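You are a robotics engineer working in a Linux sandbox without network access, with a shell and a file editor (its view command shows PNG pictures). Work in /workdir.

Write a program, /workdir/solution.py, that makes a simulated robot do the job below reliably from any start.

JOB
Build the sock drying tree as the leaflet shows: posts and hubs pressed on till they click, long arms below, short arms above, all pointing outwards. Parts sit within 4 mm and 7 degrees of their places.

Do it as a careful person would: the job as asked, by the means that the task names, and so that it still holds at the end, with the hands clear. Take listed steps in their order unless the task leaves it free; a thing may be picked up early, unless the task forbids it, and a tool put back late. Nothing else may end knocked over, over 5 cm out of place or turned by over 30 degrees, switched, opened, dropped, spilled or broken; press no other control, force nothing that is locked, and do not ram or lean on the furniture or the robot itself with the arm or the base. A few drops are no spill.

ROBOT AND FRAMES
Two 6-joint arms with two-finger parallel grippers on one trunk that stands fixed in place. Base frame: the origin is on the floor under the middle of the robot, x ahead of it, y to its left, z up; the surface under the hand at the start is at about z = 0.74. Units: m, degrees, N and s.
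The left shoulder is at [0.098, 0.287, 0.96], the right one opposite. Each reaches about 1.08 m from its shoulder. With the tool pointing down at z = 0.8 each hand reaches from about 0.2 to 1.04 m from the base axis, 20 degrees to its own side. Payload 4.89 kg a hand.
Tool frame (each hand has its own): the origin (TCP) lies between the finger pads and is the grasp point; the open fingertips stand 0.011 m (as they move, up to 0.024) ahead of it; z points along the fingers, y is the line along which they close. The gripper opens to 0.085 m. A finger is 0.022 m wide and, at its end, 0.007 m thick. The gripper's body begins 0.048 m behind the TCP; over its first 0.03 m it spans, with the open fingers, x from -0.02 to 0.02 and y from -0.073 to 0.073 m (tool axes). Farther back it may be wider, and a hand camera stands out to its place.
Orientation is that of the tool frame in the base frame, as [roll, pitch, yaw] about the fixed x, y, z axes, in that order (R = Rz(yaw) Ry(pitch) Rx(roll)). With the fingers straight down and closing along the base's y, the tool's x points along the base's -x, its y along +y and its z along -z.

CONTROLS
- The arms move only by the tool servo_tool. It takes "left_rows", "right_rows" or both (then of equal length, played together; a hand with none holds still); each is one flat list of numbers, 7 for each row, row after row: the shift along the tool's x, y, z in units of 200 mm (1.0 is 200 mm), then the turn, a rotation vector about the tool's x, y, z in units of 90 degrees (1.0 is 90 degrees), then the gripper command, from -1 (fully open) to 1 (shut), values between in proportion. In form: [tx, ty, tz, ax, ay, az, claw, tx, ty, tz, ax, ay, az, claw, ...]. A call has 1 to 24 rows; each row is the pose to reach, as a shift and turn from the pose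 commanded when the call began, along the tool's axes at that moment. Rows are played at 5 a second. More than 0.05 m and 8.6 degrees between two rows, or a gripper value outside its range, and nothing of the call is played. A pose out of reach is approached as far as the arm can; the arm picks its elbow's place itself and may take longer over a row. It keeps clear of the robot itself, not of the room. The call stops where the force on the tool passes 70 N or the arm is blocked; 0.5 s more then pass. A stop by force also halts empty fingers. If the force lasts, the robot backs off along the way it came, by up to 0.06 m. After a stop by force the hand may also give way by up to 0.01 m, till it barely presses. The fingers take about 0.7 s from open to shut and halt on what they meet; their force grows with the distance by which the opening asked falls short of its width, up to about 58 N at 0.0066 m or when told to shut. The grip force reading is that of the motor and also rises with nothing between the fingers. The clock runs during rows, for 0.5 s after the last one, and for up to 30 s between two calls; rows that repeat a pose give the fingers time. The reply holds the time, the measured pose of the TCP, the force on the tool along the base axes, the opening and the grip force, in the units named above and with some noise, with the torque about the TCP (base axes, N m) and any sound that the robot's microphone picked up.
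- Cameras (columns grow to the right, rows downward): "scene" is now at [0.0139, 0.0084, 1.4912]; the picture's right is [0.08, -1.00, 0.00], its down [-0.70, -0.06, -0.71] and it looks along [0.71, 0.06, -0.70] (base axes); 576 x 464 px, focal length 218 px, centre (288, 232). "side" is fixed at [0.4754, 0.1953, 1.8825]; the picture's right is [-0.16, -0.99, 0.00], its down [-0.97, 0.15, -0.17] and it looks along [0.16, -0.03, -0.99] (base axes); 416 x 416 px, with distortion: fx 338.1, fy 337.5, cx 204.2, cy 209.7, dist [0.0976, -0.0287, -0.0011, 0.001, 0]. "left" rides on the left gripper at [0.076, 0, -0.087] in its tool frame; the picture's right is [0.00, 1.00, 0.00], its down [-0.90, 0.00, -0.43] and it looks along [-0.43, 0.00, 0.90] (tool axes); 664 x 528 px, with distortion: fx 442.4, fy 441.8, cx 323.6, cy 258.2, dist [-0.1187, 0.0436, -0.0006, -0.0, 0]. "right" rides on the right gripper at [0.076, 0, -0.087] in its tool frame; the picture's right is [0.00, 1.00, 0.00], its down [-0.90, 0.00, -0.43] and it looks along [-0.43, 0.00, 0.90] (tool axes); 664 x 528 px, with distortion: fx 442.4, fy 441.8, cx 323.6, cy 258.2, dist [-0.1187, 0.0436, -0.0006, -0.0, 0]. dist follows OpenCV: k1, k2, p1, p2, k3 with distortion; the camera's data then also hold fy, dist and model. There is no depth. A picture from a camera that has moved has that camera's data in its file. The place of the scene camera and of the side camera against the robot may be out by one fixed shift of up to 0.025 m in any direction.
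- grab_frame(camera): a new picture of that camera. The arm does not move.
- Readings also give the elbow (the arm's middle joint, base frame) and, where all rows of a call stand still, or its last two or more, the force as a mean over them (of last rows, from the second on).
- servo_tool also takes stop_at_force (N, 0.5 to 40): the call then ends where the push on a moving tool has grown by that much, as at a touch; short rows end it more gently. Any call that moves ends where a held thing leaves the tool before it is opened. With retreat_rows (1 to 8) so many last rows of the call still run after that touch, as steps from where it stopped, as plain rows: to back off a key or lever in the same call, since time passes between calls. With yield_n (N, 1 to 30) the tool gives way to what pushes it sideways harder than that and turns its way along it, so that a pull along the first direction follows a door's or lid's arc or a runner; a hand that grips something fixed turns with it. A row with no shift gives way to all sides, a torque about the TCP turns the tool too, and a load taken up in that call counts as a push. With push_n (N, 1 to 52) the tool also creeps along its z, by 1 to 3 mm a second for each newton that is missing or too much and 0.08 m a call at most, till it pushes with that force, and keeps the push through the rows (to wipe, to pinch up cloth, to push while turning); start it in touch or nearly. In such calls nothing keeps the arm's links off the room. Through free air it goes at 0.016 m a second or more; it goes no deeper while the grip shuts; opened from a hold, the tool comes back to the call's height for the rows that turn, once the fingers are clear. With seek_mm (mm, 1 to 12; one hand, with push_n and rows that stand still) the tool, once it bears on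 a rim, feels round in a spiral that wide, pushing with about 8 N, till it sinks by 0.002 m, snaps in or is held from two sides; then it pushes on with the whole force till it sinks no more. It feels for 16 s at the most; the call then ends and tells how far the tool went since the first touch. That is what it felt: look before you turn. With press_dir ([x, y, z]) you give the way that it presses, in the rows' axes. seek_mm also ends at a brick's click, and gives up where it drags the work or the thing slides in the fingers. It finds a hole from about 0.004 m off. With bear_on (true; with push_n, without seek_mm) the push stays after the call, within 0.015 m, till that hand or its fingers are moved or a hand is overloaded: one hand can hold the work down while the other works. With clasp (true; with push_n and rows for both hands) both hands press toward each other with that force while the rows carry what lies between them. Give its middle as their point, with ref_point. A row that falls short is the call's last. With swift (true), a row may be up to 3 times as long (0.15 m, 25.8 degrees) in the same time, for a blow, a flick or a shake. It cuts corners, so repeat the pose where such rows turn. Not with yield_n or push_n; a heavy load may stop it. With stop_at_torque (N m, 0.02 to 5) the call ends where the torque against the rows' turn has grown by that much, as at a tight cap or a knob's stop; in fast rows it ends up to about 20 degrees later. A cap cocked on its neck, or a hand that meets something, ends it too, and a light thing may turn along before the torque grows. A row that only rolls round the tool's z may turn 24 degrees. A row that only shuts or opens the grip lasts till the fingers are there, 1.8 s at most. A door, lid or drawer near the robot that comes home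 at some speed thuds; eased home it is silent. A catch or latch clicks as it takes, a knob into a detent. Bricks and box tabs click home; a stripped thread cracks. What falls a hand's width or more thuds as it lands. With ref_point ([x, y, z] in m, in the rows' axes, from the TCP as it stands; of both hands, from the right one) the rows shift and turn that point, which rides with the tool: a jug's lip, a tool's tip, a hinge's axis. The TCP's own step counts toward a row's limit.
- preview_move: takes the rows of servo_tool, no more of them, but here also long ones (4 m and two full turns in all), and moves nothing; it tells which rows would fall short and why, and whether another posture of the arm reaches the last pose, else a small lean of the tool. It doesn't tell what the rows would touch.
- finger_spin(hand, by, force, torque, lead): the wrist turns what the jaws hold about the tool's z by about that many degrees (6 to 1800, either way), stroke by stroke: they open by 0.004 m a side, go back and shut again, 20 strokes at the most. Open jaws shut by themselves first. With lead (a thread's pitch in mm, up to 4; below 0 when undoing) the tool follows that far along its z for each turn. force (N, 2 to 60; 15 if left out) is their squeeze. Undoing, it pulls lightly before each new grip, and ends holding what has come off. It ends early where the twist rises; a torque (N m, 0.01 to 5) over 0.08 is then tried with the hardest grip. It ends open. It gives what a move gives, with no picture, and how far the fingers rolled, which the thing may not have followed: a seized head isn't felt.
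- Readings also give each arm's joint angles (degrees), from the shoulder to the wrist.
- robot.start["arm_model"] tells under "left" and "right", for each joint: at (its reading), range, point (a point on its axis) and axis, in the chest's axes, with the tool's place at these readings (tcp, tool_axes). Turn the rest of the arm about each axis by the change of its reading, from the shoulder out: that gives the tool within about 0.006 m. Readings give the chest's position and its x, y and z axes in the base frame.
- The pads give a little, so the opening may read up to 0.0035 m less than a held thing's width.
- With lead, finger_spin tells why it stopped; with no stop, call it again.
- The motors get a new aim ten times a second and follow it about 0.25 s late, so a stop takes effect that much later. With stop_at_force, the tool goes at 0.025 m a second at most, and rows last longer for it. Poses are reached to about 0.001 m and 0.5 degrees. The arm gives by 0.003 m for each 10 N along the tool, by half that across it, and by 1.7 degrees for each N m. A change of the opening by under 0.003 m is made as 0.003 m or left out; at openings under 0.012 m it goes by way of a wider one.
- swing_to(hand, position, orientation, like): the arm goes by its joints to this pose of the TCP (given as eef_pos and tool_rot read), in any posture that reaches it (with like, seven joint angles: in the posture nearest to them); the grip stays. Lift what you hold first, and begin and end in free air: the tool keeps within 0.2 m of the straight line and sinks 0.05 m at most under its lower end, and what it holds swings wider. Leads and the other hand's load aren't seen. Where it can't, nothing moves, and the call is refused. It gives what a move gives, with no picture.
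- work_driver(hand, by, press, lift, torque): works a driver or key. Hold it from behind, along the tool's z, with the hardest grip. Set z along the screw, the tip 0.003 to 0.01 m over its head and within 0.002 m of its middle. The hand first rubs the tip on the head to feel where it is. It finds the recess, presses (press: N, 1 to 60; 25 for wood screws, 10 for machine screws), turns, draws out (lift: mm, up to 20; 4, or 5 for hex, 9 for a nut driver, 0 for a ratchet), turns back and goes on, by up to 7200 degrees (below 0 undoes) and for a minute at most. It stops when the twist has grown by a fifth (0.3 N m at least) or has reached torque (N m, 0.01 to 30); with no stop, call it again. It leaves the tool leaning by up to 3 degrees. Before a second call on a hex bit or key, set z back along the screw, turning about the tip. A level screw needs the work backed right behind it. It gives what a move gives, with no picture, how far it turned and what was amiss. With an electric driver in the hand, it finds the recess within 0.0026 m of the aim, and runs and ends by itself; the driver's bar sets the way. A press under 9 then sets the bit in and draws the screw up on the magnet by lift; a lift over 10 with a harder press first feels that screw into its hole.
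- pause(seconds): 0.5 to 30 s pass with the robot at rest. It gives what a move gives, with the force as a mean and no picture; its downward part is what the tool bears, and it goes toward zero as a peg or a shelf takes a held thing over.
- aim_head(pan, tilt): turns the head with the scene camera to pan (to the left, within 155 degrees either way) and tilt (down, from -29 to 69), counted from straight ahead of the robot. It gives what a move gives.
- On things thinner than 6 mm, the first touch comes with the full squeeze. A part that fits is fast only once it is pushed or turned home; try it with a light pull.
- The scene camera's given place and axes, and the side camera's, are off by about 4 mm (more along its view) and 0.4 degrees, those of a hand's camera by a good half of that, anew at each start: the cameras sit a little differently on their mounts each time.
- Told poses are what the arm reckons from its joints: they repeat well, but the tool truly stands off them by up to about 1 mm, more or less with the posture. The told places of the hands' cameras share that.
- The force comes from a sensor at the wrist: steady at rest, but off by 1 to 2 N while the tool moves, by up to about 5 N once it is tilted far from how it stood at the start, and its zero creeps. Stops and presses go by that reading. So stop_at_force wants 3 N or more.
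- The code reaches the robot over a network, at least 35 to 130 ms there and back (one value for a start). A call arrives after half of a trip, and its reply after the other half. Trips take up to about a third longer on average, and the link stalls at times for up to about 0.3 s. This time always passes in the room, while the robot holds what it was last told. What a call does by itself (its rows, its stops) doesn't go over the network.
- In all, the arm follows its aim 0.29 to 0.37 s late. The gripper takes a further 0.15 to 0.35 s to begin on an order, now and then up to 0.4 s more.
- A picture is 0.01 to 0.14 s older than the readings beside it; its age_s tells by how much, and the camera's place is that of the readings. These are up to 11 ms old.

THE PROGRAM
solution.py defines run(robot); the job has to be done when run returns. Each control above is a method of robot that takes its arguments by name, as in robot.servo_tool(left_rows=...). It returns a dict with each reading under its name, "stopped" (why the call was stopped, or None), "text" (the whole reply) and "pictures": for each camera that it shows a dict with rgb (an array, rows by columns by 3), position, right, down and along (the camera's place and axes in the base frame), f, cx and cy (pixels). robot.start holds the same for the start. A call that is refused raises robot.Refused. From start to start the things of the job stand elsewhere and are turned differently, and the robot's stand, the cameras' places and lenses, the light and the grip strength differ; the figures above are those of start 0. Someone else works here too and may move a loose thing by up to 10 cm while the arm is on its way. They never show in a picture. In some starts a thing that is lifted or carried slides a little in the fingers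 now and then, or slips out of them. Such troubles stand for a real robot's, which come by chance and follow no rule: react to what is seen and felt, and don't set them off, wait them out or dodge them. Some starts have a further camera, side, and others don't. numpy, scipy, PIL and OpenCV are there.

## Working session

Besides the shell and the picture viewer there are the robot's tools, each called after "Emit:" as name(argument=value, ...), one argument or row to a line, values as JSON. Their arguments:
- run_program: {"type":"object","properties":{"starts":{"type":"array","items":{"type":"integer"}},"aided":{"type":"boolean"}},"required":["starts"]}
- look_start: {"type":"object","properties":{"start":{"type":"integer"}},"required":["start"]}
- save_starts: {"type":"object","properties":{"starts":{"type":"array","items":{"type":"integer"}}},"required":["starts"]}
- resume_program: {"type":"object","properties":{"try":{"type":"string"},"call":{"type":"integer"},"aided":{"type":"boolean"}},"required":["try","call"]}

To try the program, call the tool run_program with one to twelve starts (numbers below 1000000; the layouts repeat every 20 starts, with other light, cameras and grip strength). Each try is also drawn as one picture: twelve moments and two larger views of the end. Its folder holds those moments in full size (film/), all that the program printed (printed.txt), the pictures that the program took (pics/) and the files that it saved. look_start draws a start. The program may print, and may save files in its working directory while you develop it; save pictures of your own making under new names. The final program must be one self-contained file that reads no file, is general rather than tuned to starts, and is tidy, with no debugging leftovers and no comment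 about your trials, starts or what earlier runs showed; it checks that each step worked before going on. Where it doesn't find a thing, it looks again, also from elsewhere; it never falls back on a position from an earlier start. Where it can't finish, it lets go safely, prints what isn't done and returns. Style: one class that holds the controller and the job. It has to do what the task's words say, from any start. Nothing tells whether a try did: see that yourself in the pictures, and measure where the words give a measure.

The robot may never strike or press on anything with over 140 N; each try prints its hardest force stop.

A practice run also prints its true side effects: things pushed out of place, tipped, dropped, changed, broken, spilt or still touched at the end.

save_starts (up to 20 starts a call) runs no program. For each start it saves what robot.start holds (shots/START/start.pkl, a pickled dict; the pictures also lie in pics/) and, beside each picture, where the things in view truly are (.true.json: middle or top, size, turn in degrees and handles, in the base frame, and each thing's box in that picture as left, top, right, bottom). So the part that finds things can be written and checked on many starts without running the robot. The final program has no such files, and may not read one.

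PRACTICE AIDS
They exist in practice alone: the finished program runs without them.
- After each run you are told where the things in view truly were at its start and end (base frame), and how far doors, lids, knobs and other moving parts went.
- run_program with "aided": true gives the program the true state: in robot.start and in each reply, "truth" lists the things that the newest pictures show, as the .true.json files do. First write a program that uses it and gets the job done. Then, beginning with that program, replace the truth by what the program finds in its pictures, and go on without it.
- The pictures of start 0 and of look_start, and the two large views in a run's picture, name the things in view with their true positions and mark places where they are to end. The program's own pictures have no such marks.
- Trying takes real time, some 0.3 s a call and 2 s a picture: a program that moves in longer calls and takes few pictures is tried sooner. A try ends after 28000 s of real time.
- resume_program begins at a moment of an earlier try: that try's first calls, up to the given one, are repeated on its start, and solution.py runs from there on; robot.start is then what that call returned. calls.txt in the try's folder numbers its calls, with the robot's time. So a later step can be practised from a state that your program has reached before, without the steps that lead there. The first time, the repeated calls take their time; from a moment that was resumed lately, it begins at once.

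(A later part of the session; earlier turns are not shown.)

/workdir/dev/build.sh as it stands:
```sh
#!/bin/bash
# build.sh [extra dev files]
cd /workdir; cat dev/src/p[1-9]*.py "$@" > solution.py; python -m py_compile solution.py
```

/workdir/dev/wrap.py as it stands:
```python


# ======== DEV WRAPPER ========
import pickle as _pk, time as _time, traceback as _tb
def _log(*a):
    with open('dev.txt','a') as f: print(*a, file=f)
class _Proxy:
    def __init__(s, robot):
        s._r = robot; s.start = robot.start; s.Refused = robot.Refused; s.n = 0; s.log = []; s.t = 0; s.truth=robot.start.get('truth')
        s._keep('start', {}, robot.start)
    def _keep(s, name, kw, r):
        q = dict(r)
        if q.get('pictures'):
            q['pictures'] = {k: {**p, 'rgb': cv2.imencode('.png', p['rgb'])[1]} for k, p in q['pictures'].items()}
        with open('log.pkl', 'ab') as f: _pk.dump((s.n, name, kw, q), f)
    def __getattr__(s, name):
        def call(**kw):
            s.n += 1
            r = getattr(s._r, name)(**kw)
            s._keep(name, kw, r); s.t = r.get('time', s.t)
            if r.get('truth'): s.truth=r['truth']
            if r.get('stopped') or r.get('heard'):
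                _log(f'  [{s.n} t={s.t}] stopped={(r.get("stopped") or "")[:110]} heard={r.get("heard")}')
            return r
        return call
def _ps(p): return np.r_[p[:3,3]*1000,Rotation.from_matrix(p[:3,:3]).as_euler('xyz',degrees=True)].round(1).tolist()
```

```bash
cd /workdir; dev/build.sh dev/wrap.py dev/x_dev.py; cd dev; (timeout 550 python drop.py "[4,10,12,28,34,36,38,40,50,54,56,58,60,62,64,74,76,88,90,92,94]" > /tmp/dropA.txt 2>&1 &  timeout 550 python drop.py "[3,7,13,15,17,31,33,41,43,45,51,59,63,67,71,87,89,93,101,109,113,115,127,129,131]" > /tmp/dropB.txt 2>&1; wait); cut -c1-260 /tmp/dropA.txt /tmp/dropB.txt
```

```text
4 short arm 1 9 lean [785.0, -2.0, 745.0, 89.0, -10.0, 138.0] r=0.11 6s lLlDDDDDDD FAILED no hand can get at the short arm {'no hand can get at the short arm': 7}
10 short arm 2 10 lean [495.0, -127.0, 768.0, 118.0, -5.0, 48.0] r=0.07 8s RlDRR  
12 knob hub 8 lean [765.0, 81.0, 778.0, -108.0, -10.0, 80.0] r=0.10 6s DLL  
28 knob hub 8 lean [595.0, -27.0, 793.0, -127.0, 7.0, -173.0] r=0.07 12s DRRR  
34 thick post 1 lean [718.0, 139.0, 765.0, -99.0, -0.0, -76.0] r=0.11 13s LLL  
36 long arm 3 5 lean [674.0, 248.0, 768.0, 108.0, 0.0, -176.0] r=0.09 5s lDLL  
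38 long arm 1 3  [598.0, 82.0, 774.0, 180.0, 0.0, 14.0] r=0.13 16s lllDLLL  
3 short arm 3 10 lean [673.0, 7.0, 769.0, 103.0, 1.0, 156.0] r=0.08 19s llDRRR  
7 short arm 4 12 lean [510.0, 124.0, 757.0, 8.0, 1.0, -45.0] r=0.07 11s DRR  
13 short arm 3 11 lean [648.0, 195.0, 769.0, 103.0, -1.0, -19.0] r=0.07 13s DLLLL  
15 short arm 2 12 lean [549.0, 16.0, 761.0, 113.0, -8.0, 52.0] r=0.09 8s DRL  
17 short arm 2 9 lean [787.0, 50.0, 759.0, -8.0, 1.0, -141.0] r=0.06 11s rrLDRL  
31 thin post 7  [657.0, 200.0, 748.0, 90.0, 0.0, 14.0] r=0.16 12s DLL  
33 short arm 3 11 lean [720.0, -56.0, 745.0, 89.0, -10.0, 132.0] r=0.10 15s LDRRR  
41 knob hub 8  [562.0, -27.0, 770.0, -90.0, 0.0, -50.0] r=0.12 7s DRL  
43 thin post 7  [828.0, 186.0, 748.0, -90.0, 0.0, 81.0] r=0.14 14s DDLL  
45 short arm 4 12 lean [708.0, 68.0, 774.0, 105.0, 4.0, -80.0] r=0.07 11s DDLL  
51 long arm 3 5 lean [708.0, 84.0, 758.0, 90.0, 3.0, 77.0] r=0.16 12s lDLLL  
59 short arm 2 10 lean [729.0, -215.0, 742.0, 33.0, -7.0, 50.0] r=0.11 2s rrDR  
63 long arm 2 6 lean [579.0, 94.0, 780.0, -114.0, 7.0, 61.0] r=0.08 6s DRL  
67 short arm 2 10 lean [600.0, 44.0, 772.0, -111.0, 4.0, 155.0] r=0.09 12s rrDRR  
71 short arm 2 12 lean [674.0, -28.0, 772.0, -111.0, 8.0, 135.0] r=0.09 10s DRL  
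87 knob hub 8 lean [539.0, 47.0, 747.0, 11.0, -8.0, 1.0] r=0.10 1s DR  
89 short arm 3 11 lean [559.0, -99.0, 784.0, -175.0, -6.0, -19.0] r=0.06 31s rDLLRR  
93 short arm 4 12 lean [662.0, 60.0, 798.0, -174.0, 5.0, 20.0] r=0.05 10s DDDDDDD FAILED no hand can get at the short arm {'no hand can get at the short arm': 7}
101 long arm 3 4 lean [583.0, 157.0, 799.0, 174.0, 6.0, -28.0] r=0.05 12s llDLLL  
109 thin post 7 lean [545.0, -24.0, 747.0, 78.0, 5.0, 69.0] r=0.10 22s DLLL  
113 long arm 3 4 lean [791.0, 57.0, 771.0, -102.0, 1.0, 112.0] r=0.07 256s llL FAILED the left hand has no free route {'the left hand has no free route': 6}
115 knob hub 8 lean [715.0, 73.0, 788.0, -114.0, 2.0, 42.0] r=0.08 9s DRRR  
127 thin post 7 lean [627.0, 196.0, 763.0, -91.0, -8.0, -149.0] r=0.07 15s DLLL  
129 thin post 7 lean [605.0, -54.0, 764.0, -91.0, -8.0, -75.0] r=0.06 19s DLLL  
```

```bash
cd /workdir/dev; cat dry.py; cat t40.py; cat src/p3_space.py
```

```text
# kinematic dry run of planning and routes: dry.py seed layouts...
from rl import *
import rl
from collections import Counter
class Refused(Exception): pass
LOG=[]
def _l(*a): LOG.append(a)
rl._log=_l
class Dry(TreeBuilder):
    def play(s,hand,poses,**o):
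        s.aims[hand]=s.tools[hand]=poses[-1]; s.robot.n+=1; s.rows+=len(poses); s.forces[hand]=0
        if s.openings[hand]>0: s.widths[hand]=s.openings[hand]
        else: s.widths[hand]=GRASPS[kind_of(s.cur)].width
    def feel(s,hand,goal,force,step=0.005):
        if hand in s.loads and force==4 and step!=.005: return True
        s.play(hand,[goal]); return False
    def look(s,hand): return None
    def past_load(s,h,v): return v
    def locate(s,*a): pass
    def weigh_up(s,*a): return True
    def calibrate(s,hand): s.calibrated[hand]=s.poses["foot"]
    def pick(s,hand,name,grasp):
        s.cur=name; s.trace+=hand[0] if name not in s.seen else hand[0].upper(); s.seen.add(name)
        if name!='foot' and name not in s.rack and s.rng and s.rng.random()<s.p_move and s.is_on_table(name):
            for _ in range(30):
                a=s.rng.uniform(0,6.28); r=s.rng.uniform(.03,.1); p=shifted(s.poses[name],r*np.cos(a),r*np.sin(a))@frame(yaw=s.rng.uniform(-30,30))
                balls=carried(part_balls(kind_of(name)),p[None])
                if gaps(balls,s.bodies(name)).min()>.012 and map_value(s.table_edge,balls).min()>.01:
                    s.poses[name]=p; s.p_move=0; s.trace+='~'; raise RuntimeError('moved')
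        super().pick(hand,name,grasp)
    def drag_out(s,name):
        s.cur=name; s.trace+='D'; super().drag_out(name); k=kind_of(name); p=s.poses[name]; c=middle_of(SHAPES[k],p)
        if np.linalg.norm((c-s.poses['foot'][:3,3])[:2])>.11:
            ax=p[:3,0] if abs(p[2,0])<.7 else None
            r=min(rests(k),key=lambda r:-r[2,:3]@p[2,:3]) ; s.poses[name]=frame(*c[:2],TABLE,yaw=yaw_of(p)+np.random.default_rng(s.robot.n).uniform(-15,15))@r
    def enter(s,hand,home,depth): s.play(hand,[home]); return home
    def press_on(s,*a): return True
    def search(s): s.astray.clear()
    def look_at(s,*a):
        super().look_at(*a); return s.tools
    def sits(s,*a): return True
def make(k,seed):
    b=Dry.__new__(Dry); vars(b).update(pickle.load(open(f'states/{k}.pkl','rb')))
    b.robot=Record(n=0,Refused=Refused); b.rows=0; b.trace=''; b.seen=set(); b.rng=np.random.default_rng([k,seed]) if seed else None; b.p_move=.15
    ref=TreeBuilder.__init__.__code__.co_names
    for a,v in dict(calibrated=set(HANDS),picks=Counter(),setbacks=0,failed=Counter(),forces={},drags=0).items():
        if not hasattr(b,a): setattr(b,a,v)
    b.troubles=(RuntimeError,); b.picks={name: np.zeros((2, len(GRASPS[kind].costs))) for kind in GRASPS for name in names_of(kind)}
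    b.calibrated={h:b.poses["foot"] for h in HANDS}
    if seed:
        for g in ['holder']+[n for n in b.poses if n not in b.rack]:
            b.note(g,b.poses[g]@frame(*b.rng.normal(0,.0005,2),yaw=b.rng.normal(0,.2)))
    return b
if __name__=='__main__':
  for seed in eval(sys.argv[1]):
    for k in map(int,sys.argv[2:]):
        b=make(k,seed); t=time.time(); LOG.clear(); err=''
        try: b.build()
        except RuntimeError as e: err='FAILED '+str(e)
        tr=Counter(str(a[2]) for a in LOG if a[0]=='TROUBLE' and str(a[2])!='moved')
        print(k,seed,f'{time.time()-t:.0f}s',[a[1:] for a in LOG if a[0]=='site'][0][0][:6:1] if any(a[0]=='site' for a in LOG) else '',b.trace,b.rows,err,dict(tr) or '',flush=True)
from drop import *
class Stop(Exception): pass
for i in map(int,sys.argv[1:]):
  b,name,lean=trial(i)
  def travel(hand,*goals):
    try: TreeBuilder.travel(b,hand,*goals)
    except RuntimeError:
        ld=b.loads.get(hand); print(hand,ld and ld.name,ps(b.aims[hand]),b.room(hand,b.aims[hand][None],b.widths[hand],b.bodies(),ld),'foot',ps(b.poses['foot']))
        for g in goals:
            print(ps(g),b.room(hand,g[None],b.widths[hand],b.bodies(),ld))
        s,e=course_of(hand,b.aims[hand]),course_of(hand,goals[-1])
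        for z in max(s[2],e[2])+.035*np.arange(1):
            p=np.vstack([np.linspace(s,[*s[:2],z,*s[3:]],3),np.linspace([*s[:2],z,*s[3:]],[*e[:2],z,*e[3:]],8),np.linspace([*e[:2],z,*e[3:]],e,10)])
            print(z,b.room(hand,tools_on(p),b.widths[hand],b.bodies(),ld).T.round(3))
        raise Stop
  b.travel=travel
  try:
    while name not in b.tree: b.attempt(b.add_part,kind_of(name))
  except Stop: pass


# ---------------------------------------------------------------------------------------------
# Reach and clearance
# ---------------------------------------------------------------------------------------------

SIDES = {"left": 1, "right": -1}
ARM_BASES = {hand: np.array([0.06, 0.42 * side, 0.96]) for hand, side in SIDES.items()}
HOMES = {hand: frame(0.42, 0.5 * side, 1.12) @ DOWN for hand, side in SIDES.items()}
UPPER_ARM, FOREARM = 0.425, 0.392
TALLEST = 0.27
LEAST_LEVER = 0.02             # a held part tends to swing if its middle lies this far beside the pads
MAP_CELL, MAP_CORNER, MAP_SIZE = 0.01, np.array([0.2, -0.95, TABLE]), (110, 190)


def arm_posture(hand, tools):
    """For each tool pose: balls that cover wrist and forearm, and the room left to the joints' limits."""
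    side, base = SIDES[hand], ARM_BASES[hand]
    wrist = tools[:, :3, 3] - 0.242 * tools[:, :3, 2]
    x, y, _ = (wrist - base).T
    heading = np.arctan2(y, x) + side * np.arcsin(0.134 / np.maximum(np.hypot(x, y), 0.14))
    across = np.stack([-np.sin(heading), np.cos(heading), np.zeros(len(tools))], 1)
    link = unit(np.cross(tools[:, :3, 2], across))
    bend = wrist - 0.1 * link
    forearm_end = bend + side * 0.134 * across
    span = np.linalg.norm(forearm_end - base, axis=1, keepdims=True)
    outwards = (forearm_end - base) / span
    share = np.minimum((span ** 2 + UPPER_ARM ** 2 - FOREARM ** 2) / (2 * span), UPPER_ARM)
    elbow = base + share * outwards + np.sqrt(UPPER_ARM ** 2 - share ** 2) * np.cross(outwards, across)
    centres = [wrist, bend, (bend + forearm_end) / 2, forearm_end]
    centres += [forearm_end + k * (elbow - forearm_end) for k in (0.2, 0.4, 0.6, 0.8)]
    balls = np.dstack([np.stack(centres, 1), np.tile([0.06] * 4 + [0.05] * 4, (len(tools), 1))])
    roll = np.arccos(np.clip((tools[:, :3, 1] * np.cross(link, tools[:, :3, 2])).sum(1), -1, 1))
    lean = np.abs((tools[:, :3, 2] * across).sum(1))
    return balls, np.min([0.808 - span[:, 0], span[:, 0] - 0.22, (np.radians(172) - roll) / 10, (0.9 - lean) / 5], 0)


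def hand_balls(opening):
    """Balls (x, y, z, radius) that cover the gripper and its camera, in the tool frame."""
    gap, tip = opening / 2 / MM, fingertip(opening) / MM
    finger = [(x, gap + 3.5, tip - 4.5, 4.5) for x in (-7, 0, 7)]
    finger += [(x, gap + 7, tip - z, 8) for x in (-4, 4) for z in (17, 30)]
    finger += [(0, gap + 16, tip - 47, 18), (0, 42 + gap / 4, -65, 22), (0, 20, -70, 23)]
    trunk = [(0, 0, z, 40) for z in (-105, -145, -185)] + [(-35, 0, -106, 26), (52, 0, -108, 20), (85, 0, -100, 22)]
    return MM * np.array([(x, side * y, z, r) for x, y, z, r in finger for side in (-1, 1)] + trunk)


@lru_cache(maxsize=None)
def part_balls(kind):
    points = np.concatenate([body.edges[:, 0] for body in SHAPES[kind]])
    _, chosen = np.unique((points / (16 * MM if kind == "foot" else 8 * MM)).round(), axis=0, return_index=True)
    return np.column_stack([points[chosen], np.full(len(chosen), 2 * MM)])


def as_balls(points):
    """The points as balls of no size."""
    return np.concatenate([points, np.zeros_like(points[..., :1])], axis=-1)


def carried(balls, poses):
    """The balls at each of the poses."""
    result = np.tile(balls, (len(poses), 1, 1))
    result[..., :3] = balls[:, :3] @ poses[:, :3, :3].transpose(0, 2, 1) + poses[:, None, :3, 3]
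    return result


def swing_balls(kind, grip):
    """Balls in the tool frame that cover a held part after its weight has turned it half down or right down."""
    lever = middle_of(SHAPES[kind], grip)[0]
    pitches = -np.sign(lever) * np.array([45, 90]) if abs(lever) > LEAST_LEVER else [0]
    return np.vstack(carried(part_balls(kind)[::3], np.array([swung(grip, pitch) for pitch in pitches])))


def gaps(balls, bodies, horizon=0.04):
    """The distance from each ball to the nearest body, up to the horizon."""
    result = np.full(balls.shape[:-1], horizon)
    if not bodies:
        return result
    points, radii = balls[..., :3].reshape(-1, 3), balls[..., 3].ravel()
    poses, halves = np.array([body.pose for body in bodies]), np.array([body.half for body in bodies])
    middles = np.einsum("bij,bj->bi", poses[:, :3, :3], [body.middle for body in bodies]) + poses[:, :3, 3]
    ball, body = np.nonzero(cdist(points, middles) - np.linalg.norm(halves, axis=1) < radii[:, None] + horizon)
    local = np.einsum("nj,nji->ni", points[ball] - middles[body], poses[body, :3, :3])
    is_round, roofs = np.array([body.is_round for body in bodies])[body], np.array([body.roof for body in bodies])[body]
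    local[is_round, :2] = np.linalg.norm(local[is_round, :2], axis=1, keepdims=True) * [1, 0]
    beyond = np.abs(local) - halves[body]
    depth = np.linalg.norm(np.maximum(beyond, 0), axis=1) + np.minimum(beyond.max(axis=1), 0)
    depth = np.maximum(depth, (local[:, ::2] * roofs[:, :2]).sum(axis=1) + roofs[:, 2])
    np.minimum.at(result.reshape(-1), ball, depth - radii[ball])
    return result


def map_points():
    return np.dstack([*np.indices(MAP_SIZE), np.zeros(MAP_SIZE)]) * MAP_CELL + MAP_CORNER


def map_value(grid, points):
    """Looks the points up in a flat or a spatial map."""
    cells = (np.asarray(points)[..., :grid.ndim] - MAP_CORNER[:grid.ndim]) / MAP_CELL
    return ndimage.map_coordinates(grid, np.moveaxis(cells, -1, 0), order=int(grid.dtype != bool), mode="nearest")


def closed(region, radius):
    """The region with its holes filled, and its inlets up to twice that radius wide."""
    wider = ndimage.distance_transform_edt(~region) * MAP_CELL <= radius
    return ndimage.binary_fill_holes(region | (ndimage.distance_transform_edt(wider) * MAP_CELL > radius))


def free_space(table):
    """A spatial map of the distance to what may stand where no table top was seen.

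    Beside and behind the table that may rise steeply.  On the table it is taken to stand as the
    leaflet does, leaning back and with upright sides.
    """
    heights = np.full(MAP_SIZE, TALLEST)
    if table.any():
        outline = np.zeros(MAP_SIZE, np.uint8)
        fill(outline, np.argwhere(table)[:, ::-1], 1)
        standing = ndimage.binary_opening((outline > 0) & ~table, np.ones((5, 9)))
        depth = np.arange(MAP_SIZE[0])[:, None]
        front = ndimage.minimum_filter1d(np.where(standing, depth, MAP_SIZE[0]).min(axis=0), 13)
        cells = np.where(standing, depth - front + 1, ndimage.distance_transform_edt(outline == 0))
        heights = np.minimum(2 * MAP_CELL * cells, TALLEST)
        heights[:np.argwhere(table)[:, 0].min()] = 0
        heights[depth < outline.argmax(axis=0)] = 0
    return (ndimage.distance_transform_edt(np.arange(42) * MAP_CELL >= heights[..., None]) - 0.5) * MAP_CELL


def course_of(hand, tool):
    """Place, lean and roll of the tool, such that straight steps between two courses suit the wrist."""
    axis = np.cross([0, 0, -1], tool[:3, 2])
    lean = unit(axis) * np.arctan2(np.linalg.norm(axis), -tool[2, 2])
    x, y, _ = tool[:3, 3] - 0.242 * tool[:3, 2] - ARM_BASES[hand]
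    heading = np.arctan2(y, x) + SIDES[hand] * np.arcsin(0.134 / max(np.hypot(x, y), 0.14))
    roll = np.radians(yaw_of(inverse(twist([0, 0, 0, *lean])) @ tool @ DOWN))
    return np.array([*tool[:3, 3], *lean[:2], heading + (roll - heading + np.pi) % (2 * np.pi) - np.pi])


def tools_on(courses):
    zeros = np.zeros((len(courses), 1))
    lean = Rotation.from_rotvec(np.hstack([courses[:, 3:5], zeros]))
    roll = Rotation.from_rotvec(np.hstack([zeros, zeros, courses[:, 5:]]))
    tools = np.tile(np.eye(4), (len(courses), 1, 1))
    tools[:, :3, :3], tools[:, :3, 3] = (lean * roll).as_matrix() @ DOWN[:3, :3], courses[:, :3]
    return tools


def row_count(start, end):
    """How many rows at full speed lie between two courses."""
    step = end - start
    return max(np.linalg.norm(step[:3]) / 0.045, np.degrees(np.linalg.norm(step[3:5]) + abs(step[5])) / 8)
```

```bash
cd /workdir/dev; (timeout 200 python t40.py 40 > /tmp/a.txt 2>&1 & timeout 200 python t40.py 113 > /tmp/b.txt 2>&1; wait); cat /tmp/a.txt /tmp/b.txt | cut -c1-220
```

```text
left thin post [ 675.99    9.72  835.56  168.81   47.94 -126.35] [[0.0347 0.0163 0.0676]] foot [640. 100. 740.   0.   0.  45.]
[ 820.     56.97  881.97 -180.    -45.    -90.  ] [[0.039 0.04  0.062]]
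0.8819705627484771 [[ 0.035  0.035  0.035  0.035  0.063  0.101  0.135  0.135  0.12   0.076  0.039  0.039  0.039  0.039  0.039  0.039  0.039  0.039  0.039  0.039  0.039]
 [ 0.016 -0.003 -0.006 -0.006 -0.006 -0.013 -0.007  0.003  0.024  0.04   0.04   0.04   0.04   0.04   0.04   0.04   0.04   0.04   0.04   0.04   0.04 ]
 [ 0.068  0.091  0.114  0.114  0.104  0.088  0.075  0.065  0.059  0.058  0.062  0.062  0.062  0.062  0.062  0.062  0.062  0.062  0.062  0.062  0.062]]
left long arm 3 [765.47 119.93 847.69 178.3   33.2   21.09] [[0.0294 0.0101 0.072 ]] foot [690. 100. 740.   0.   0.  60.]
[680.24 319.38 833.67 180.    27.9   45.  ] [[0.0425 0.04   0.0586]]
0.84769021433259 [[ 0.029  0.029  0.029  0.029  0.032  0.034  0.037  0.038  0.04   0.041  0.043  0.043  0.043  0.043  0.043  0.043  0.043  0.043  0.043  0.043  0.043]
 [ 0.01   0.01   0.01   0.01  -0.009 -0.015 -0.016 -0.009  0.002  0.02   0.04   0.04   0.04   0.04   0.04   0.04   0.04   0.04   0.04   0.04   0.04 ]
 [ 0.072  0.072  0.072  0.072  0.072  0.073  0.073  0.073  0.073  0.073  0.073  0.073  0.071  0.069  0.068  0.066  0.065  0.063  0.062  0.06   0.059]]
```

```bash
cd /workdir/dev; cat x_dev.py wrap.py sum.sh; timeout 500 python dry.py "[0]" 0 1 2 3 4 5 6 7 8 9 > /tmp/a.txt 2>&1 & timeout 500 python dry.py "[0]" 10 11 12 13 14 15 16 17 18 19 > /tmp/b.txt 2>&1; wait; cat /tmp/a.txt /tmp/b.txt | cut -c1-200
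```

```text
def _ps(p): return np.r_[p[:3,3]*1000,Rotation.from_matrix(p[:3,:3]).as_euler('xyz',degrees=True)].round(1).tolist()
class Dev(TreeBuilder):
    def __setattr__(s, k, v):
        object.__setattr__(s, k, v)
        if k == 'dbg' and isinstance(v, tuple):
            what, name, r = v
            if isinstance(r, Record):
                p = r.pose
                if what == 'load':
                    h = next(h for h in s.loads if s.loads[h].name == name); p = inverse(PADS) @ inverse(s.tools[h]) @ r.pose @ inverse(s.loads[h].grip) @ PADS
                _log(f'  [{s.robot.n}] {what} {name} {_ps(p)} sc {r.score:.2f} f {r.found:.2f} v {r.in_sight:.2f}', _ps(r.seat) if what == 'calibrate' else '')
            else:
                _log(f'  [{s.robot.n}] {what} {name} {r*1000:.1f}')
    def pick(s, hand, name, grasp):
        _log(f'[{s.robot.n} t={s.robot.t}] pick', hand, name, grasp); return super().pick(hand, name, grasp)
_log0 = _log
def _log(*a):
    _log0(*a)
    if a[0] == 'TROUBLE' and 'Error' in str(a[2]): _log0(_tb.format_exc()[-1500:])
    if a[0] == 'TROUBLE' and _B[0].setbacks < 12:
        _pk.dump({k: v for k, v in vars(_B[0]).items() if k not in ('robot', 'dbg', 'troubles')}, open(f'state_{a[1]}.pkl', 'wb'))
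_B = []
def run(robot):
    b = Dev(_Proxy(robot)); _B[:] = [b]; t = _time.time(); err = ''
    try: b.work()
    except Exception as e: err = repr(e); _log(_tb.format_exc()[-1500:])
    print('real', round(_time.time() - t), 'sim', b.robot.t, 'setbacks', b.setbacks, err)


# ======== DEV WRAPPER ========
import pickle as _pk, time as _time, traceback as _tb
def _log(*a):
    with open('dev.txt','a') as f: print(*a, file=f)
class _Proxy:
    def __init__(s, robot):
        s._r = robot; s.start = robot.start; s.Refused = robot.Refused; s.n = 0; s.log = []; s.t = 0; s.truth=robot.start.get('truth')
        s._keep('start', {}, robot.start)
    def _keep(s, name, kw, r):
        q = dict(r)
        if q.get('pictures'):
            q['pictures'] = {k: {**p, 'rgb': cv2.imencode('.png', p['rgb'])[1]} for k, p in q['pictures'].items()}
        with open('log.pkl', 'ab') as f: _pk.dump((s.n, name, kw, q), f)
    def __getattr__(s, name):
        def call(**kw):
            s.n += 1
            r = getattr(s._r, name)(**kw)
            s._keep(name, kw, r); s.t = r.get('time', s.t)
            if r.get('truth'): s.truth=r['truth']
            if r.get('stopped') or r.get('heard'):
                _log(f'  [{s.n} t={s.t}] stopped={(r.get("stopped") or "")[:110]} heard={r.get("heard")}')
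            return r
        return call
def _ps(p): return np.r_[p[:3,3]*1000,Rotation.from_matrix(p[:3,:3]).as_euler('xyz',degrees=True)].round(1).tolist()
#!/bin/bash
cd /workdir
for d in runs/$1_*; do echo -n "$d: "; grep -h "TROUBLE\|touch [-0-9]\|Error" $d/dev.txt | grep -v "touch 0 0\|^    " | cut -c1-110 | uniq | head -${2:-14} | awk '{ printf "%s |", $0 }' | sed 's/long arm/L/g; s/short arm/S/g; s/TROUBLE/T/g; s/ the / /g; s/is not where it was/NW/g; s/stopped in row [0-9]* ([a-z]* hand)://g; s/; commanded[^|]*//g'; echo; done
0 0 26s [640.0, 100.0, 740.0, 0.0, 0.0, 45.0] llllLlllLlrrrrr 1353  
1 0 30s [615.0, 100.0, 740.0, 0.0, 0.0, 45.0] lllllrlllrrrrR 1462  
2 0 4s [715.0, -75.0, 740.0, 0.0, 0.0, 30.0] lllrllllrrrrr 1339  
3 0 14s [657.3, 114.0, 740.0, -0.0, -0.0, 28.4] lllllLlLlrlrll 1330  
4 0 23s [715.0, 150.0, 740.0, 0.0, 0.0, 15.0] llllllrlllrlLl 1299  
5 0 29s [640.0, 25.0, 740.0, 0.0, 0.0, 30.0] lrllllllllrRrRr 1375  
6 0 21s [615.0, -150.0, 740.0, 0.0, 0.0, 45.0] lrrlrrLlllrRrrr 1426  
7 0 21s [590.0, 125.0, 740.0, 0.0, 0.0, 60.0] lllllrllrrrrr 1282  
8 0 10s [640.0, -0.0, 740.0, 0.0, 0.0, 30.0] llrlllllrrrrr 1410  
9 0 12s [665.0, -100.0, 740.0, 0.0, 0.0, 45.0] llrllrrlrrrrr 1423  
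10 0 11s [540.0, -25.0, 740.0, 0.0, 0.0, 45.0] rllllllrlrrrRl 1317  
11 0 6s [715.0, -0.0, 740.0, 0.0, 0.0, 0.0] rllllllllrrRlr 1363  
12 0 30s [665.0, 25.0, 740.0, 0.0, 0.0, 45.0] rrlllRlllllRrrRr 1501  
13 0 36s [690.0, 100.0, 740.0, 0.0, 0.0, 60.0] lllllrLlrllrrLrL 1712  
14 0 9s [740.0, 50.0, 740.0, 0.0, 0.0, 75.0] rllrlllRlrllll 1542  
15 0 29s [640.0, 125.0, 740.0, 0.0, 0.0, 60.0] lllllLllLllrrrLr 1524  
16 0 30s [590.0, 175.0, 740.0, 0.0, 0.0, 15.0] llllrLlLllrrlrr 1465  
17 0 10s [715.0, 50.0, 740.0, 0.0, 0.0, 30.0] lllllllllrlrrL 1276  
18 0 4s [715.0, -25.0, 740.0, 0.0, 0.0, 15.0] llrlllllrllrr 1392  
19 0 16s [740.0, -75.0, 740.0, 0.0, 0.0, 45.0] lllllllrlrRrrr 1444  
```

```bash
cd /workdir/dev; cat src/p1_shapes.py
```

```text
"""Builds the sock drying tree of the leaflet with a two-armed robot.

Order of work: foot, thick post, middle hub, four long arms, thin post, knob hub, four short arms.
Every part has a shape made of convex solids.  The hand cameras find the parts by fitting these
shapes to their pictures, and the same shapes keep the hands' routes clear.  Poses are 4 x 4
matrices in the base frame, lengths are metres and angles degrees unless a name says otherwise.
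"""
from contextlib import suppress
from functools import lru_cache
from itertools import product
from types import SimpleNamespace as Record

import cv2
import numpy as np
from scipy import ndimage
from scipy.optimize import linear_sum_assignment
from scipy.spatial import ConvexHull
from scipy.spatial.distance import cdist
from scipy.spatial.transform import Rotation

MM = 0.001
TABLE = 0.74
HANDS = ("left", "right")
FULL_OPENING = 0.085


# ---------------------------------------------------------------------------------------------
# Poses
# ---------------------------------------------------------------------------------------------

def frame(x=0.0, y=0.0, z=0.0, roll=0.0, pitch=0.0, yaw=0.0):
    pose = np.eye(4)
    pose[:3, :3] = Rotation.from_euler("xyz", [roll, pitch, yaw], degrees=True).as_matrix()
    pose[:3, 3] = x, y, z
    return pose


def twist(values):
    """The pose given by a shift and a rotation vector in radians."""
    pose = np.eye(4)
    pose[:3, :3] = cv2.Rodrigues(np.array(values[3:], float))[0]
    pose[:3, 3] = values[:3]
    return pose


def untwist(pose):
    return np.append(pose[:3, 3], Rotation.from_matrix(pose[:3, :3]).as_rotvec())


def inverse(pose):
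    return np.linalg.inv(pose)


def apply(pose, points):
    return np.asarray(points) @ pose[:3, :3].T + pose[:3, 3]


def shifted(pose, x=0.0, y=0.0, z=0.0):
    """The pose moved along the base axes."""
    result = pose.copy()
    result[:3, 3] += x, y, z
    return result


def unit(vectors):
    return vectors / np.maximum(np.linalg.norm(vectors, axis=-1, keepdims=True), 1e-12)


def yaw_of(pose):
    return np.degrees(np.arctan2(pose[1, 0], pose[0, 0]))


def distance(a, b):
    return np.linalg.norm(a[:3, 3] - b[:3, 3])


def angle(a, b):
    cosine = (np.trace(a[:3, :3].T @ b[:3, :3]) - 1) / 2
    return np.degrees(np.arccos(np.clip(cosine, -1, 1)))


UP = np.array([0.0, 0.0, 1.0])
DOWN = frame(pitch=180)
PADS = frame(z=0.007)          # the middle of the fingers' hold on a part, in the tool frame


def swung(grip, pitch):
    """A held part's pose in the tool frame after it has turned that far between the pads."""
    return PADS @ frame(pitch=pitch) @ inverse(PADS) @ grip


# ---------------------------------------------------------------------------------------------
# Shapes (drawn in millimetres)
# ---------------------------------------------------------------------------------------------

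def edge_samples(start, end, normal_a, normal_b, spacing=2 * MM):
    """Points along an edge: place, direction and the normals of the faces that meet there."""
    count = max(1, round(np.linalg.norm(end - start) / spacing))
    places = start + np.outer((np.arange(count) + 0.5) / count, end - start)
    return np.stack(np.broadcast_arrays(places, unit(end - start), normal_a, normal_b), axis=1)


def solid(paint, corners, rounding=0.0, rims=(), roof=None):
    """A convex body with rounded edges.

    rims are lines on its top that have shade to their left.  A round body has a roof, the last
    stretch of its profile, given as a line's equation in radius and height above the middle.
    """
    corners = np.array(corners, float) * MM
    middle, half = (corners.max(0) + corners.min(0)) / 2, np.ptp(corners, axis=0) / 2
    core = middle + (corners - middle) * (1 - rounding * MM / half)
    hull = ConvexHull(core)
    normals = hull.equations[:, :3]
    edges = [edge_samples(*core[np.delete(hull.simplices[i], k)], normals[i], normals[j])
             for i, neighbours in enumerate(hull.neighbors) for k, j in enumerate(neighbours)
             if j > i and normals[i] @ normals[j] < 0.99999]
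    lines = [np.column_stack([np.array(rim) * MM, [corners[:, 2].max()] * 2]) for rim in rims]
    rims = [edge_samples(start, end, UP, np.cross(UP, unit(end - start)), MM) for start, end in lines]
    planes = np.unique(hull.equations.round(7), axis=0) - [0, 0, 0, rounding * MM]
    return Record(paint=paint, pose=np.eye(4), corners=corners, middle=middle, half=half,
                  is_round=roof is not None, roof=roof or (0, 0, -1), rounding=rounding * MM, planes=planes,
                  edges=np.concatenate(edges), rims=np.concatenate([np.zeros((0, 4, 3)), *rims]))


def hole(half, x=0.0, y=0.0, yaw=0.0):
    """The rims of a square hole."""
    return [apply(frame(x, y, yaw=yaw + side), [[half, 1 - half, 0], [half, half - 1, 0]])[:, :2]
            for side in range(0, 360, 90)]


def box(paint, xs, ys, zs, rounding=0.0, rims=()):
    return solid(paint, list(product(xs, ys, zs)), rounding, rims)


def square(paint, profile):
    """A body of square section; the profile lists (half width, height)."""
    return solid(paint, [(x, y, z) for size, z in profile for x in (-size, size) for y in (-size, size)])


def turned(paint, profile, rounding=0.0, rims=(), sides=32):
    """A round body; the profile lists (radius, height)."""
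    angles = np.arange(sides) * 2 * np.pi / sides
    spread = 1 + (np.pi / sides) ** 2 / 3
    corners = [(r * spread * np.cos(a), r * spread * np.sin(a), z) for r, z in profile for a in angles]
    before, top = (np.array(profile[-2:]) - [0, (profile[0][1] + profile[-1][1]) / 2]) * MM
    normal = unit((top - before)[::-1] * [1, -1])
    return solid(paint, corners, rounding, rims, roof=(*normal, -normal @ top))


def placed(shape, pose):
    return [Record(**{**vars(body), "pose": pose @ body.pose}) for body in shape]


def arm_shape(paint, length, clips):
    """Bar, peg and slotted clips.  The origin is at the peg's tip and x points outwards."""
    return ([box(paint, (-4.5, length), (-6, 6), (21, 34), 1.0, [((-3.8, -4.5), (-3.8, 4.5))]),
             square(paint, [(3.5, 0), (4.5, 2), (4.5, 21)])]
            + [box(paint, (x - 6, x + 6), (-10, 10), (0, 21), 0.2) for x in length - 12 - 45 * np.arange(clips)])


def post_shape(band, half):
    return [square("wood", [(half, 30), (half, 96), (half - 1.5, 100)]),
            square(band, [(half - 1.5, 0), (half, 4), (half, 30)])]


HOLE_RADIUS = 21.5
HUB_BODY = box("white", (-29.5, 29.5), (-29.5, 29.5), (0, 26), 2.0,
               [rim for x, y in ((1, 0), (0, 1), (-1, 0), (0, -1)) for rim in hole(4.75, x * HOLE_RADIUS, y * HOLE_RADIUS)])
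SHAPES = {
    "foot": [turned("white", [(86, 0), (86, 12), (16, 22)], sides=48),
             turned("teal", [(16.2, 22), (16.2, 42)], 0.5, hole(9.8))],
    "thick post": post_shape("teal", 9.5),
    "middle hub": [HUB_BODY, turned("orange", [(13.5, 26), (13.5, 46)], 0.5, hole(7.8, yaw=45))],
    "long arm": arm_shape("teal", 170, 3),
    "thin post": post_shape("orange", 7.5),
    "knob hub": [HUB_BODY, turned("black", [(9, 32), (12.2, 42), (12.2, 49), (11, 51.3), (9, 52)]),
                 turned("black", [(12, 26), (9, 32)])],
    "short arm": arm_shape("orange", 120, 2),
    "holder": [box("wood", (-60, 60), (-25, 25), (0, 24), 1.5)],
}
IN_HOLDER = {"thick post": frame(-32 * MM), "thin post": frame(32 * MM)}


def corners_of(shape):
    return np.concatenate([apply(body.pose, body.corners) for body in shape])


def middle_of(shape, pose):
    corners = corners_of(shape)
    return apply(pose, (corners.min(axis=0) + corners.max(axis=0)) / 2)


def resting(shape, roll):
    """The pose in which the shape, rolled that far, touches a level top with its middle over the origin."""
    corners = apply(frame(roll=roll), corners_of(shape))
    low, high = corners.min(axis=0), corners.max(axis=0)
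    return frame(*-(low + high)[:2] / 2, -low[2], roll=roll)


def gripper_shape(opening):
    """The fingers and the palm as the hand's camera sees them, in the tool frame."""
    gap, tip = opening / 2 / MM, fingertip(opening) / MM
    links = [(7, [(gap + 5, tip - 7), (gap + 13, tip - 7), (gap + 24, tip - 46), (gap + 5, tip - 46)]),
             (15, [(gap + 20, tip - 48), (gap + 33, tip - 45), (74, -68), (70, -85), (45, -85)]),
             (19, [(gap + 1, tip - 44), (gap + 12, tip - 40), (gap + 24, tip - 46), (30, -85), (6, -85)])]
    shape = [box("black", (-14, 14), (-42, 42), (-90, -50))]
    for side in (-1, 1):
        shape.append(box("black", (-11.5, 11.5), (side * gap, side * (gap + 8)), (tip - 39, tip - 1)))
        shape += [solid("black", [(x, side * y, z) for x in (-half, half) for y, z in outline]) for half, outline in links]
    return shape


def fingertip(opening):
    """How far the fingertips stand ahead of the TCP; they swing on links 57 mm long."""
    return np.sqrt(0.057 ** 2 - (opening / 2 - 0.006) ** 2) - 0.033
```

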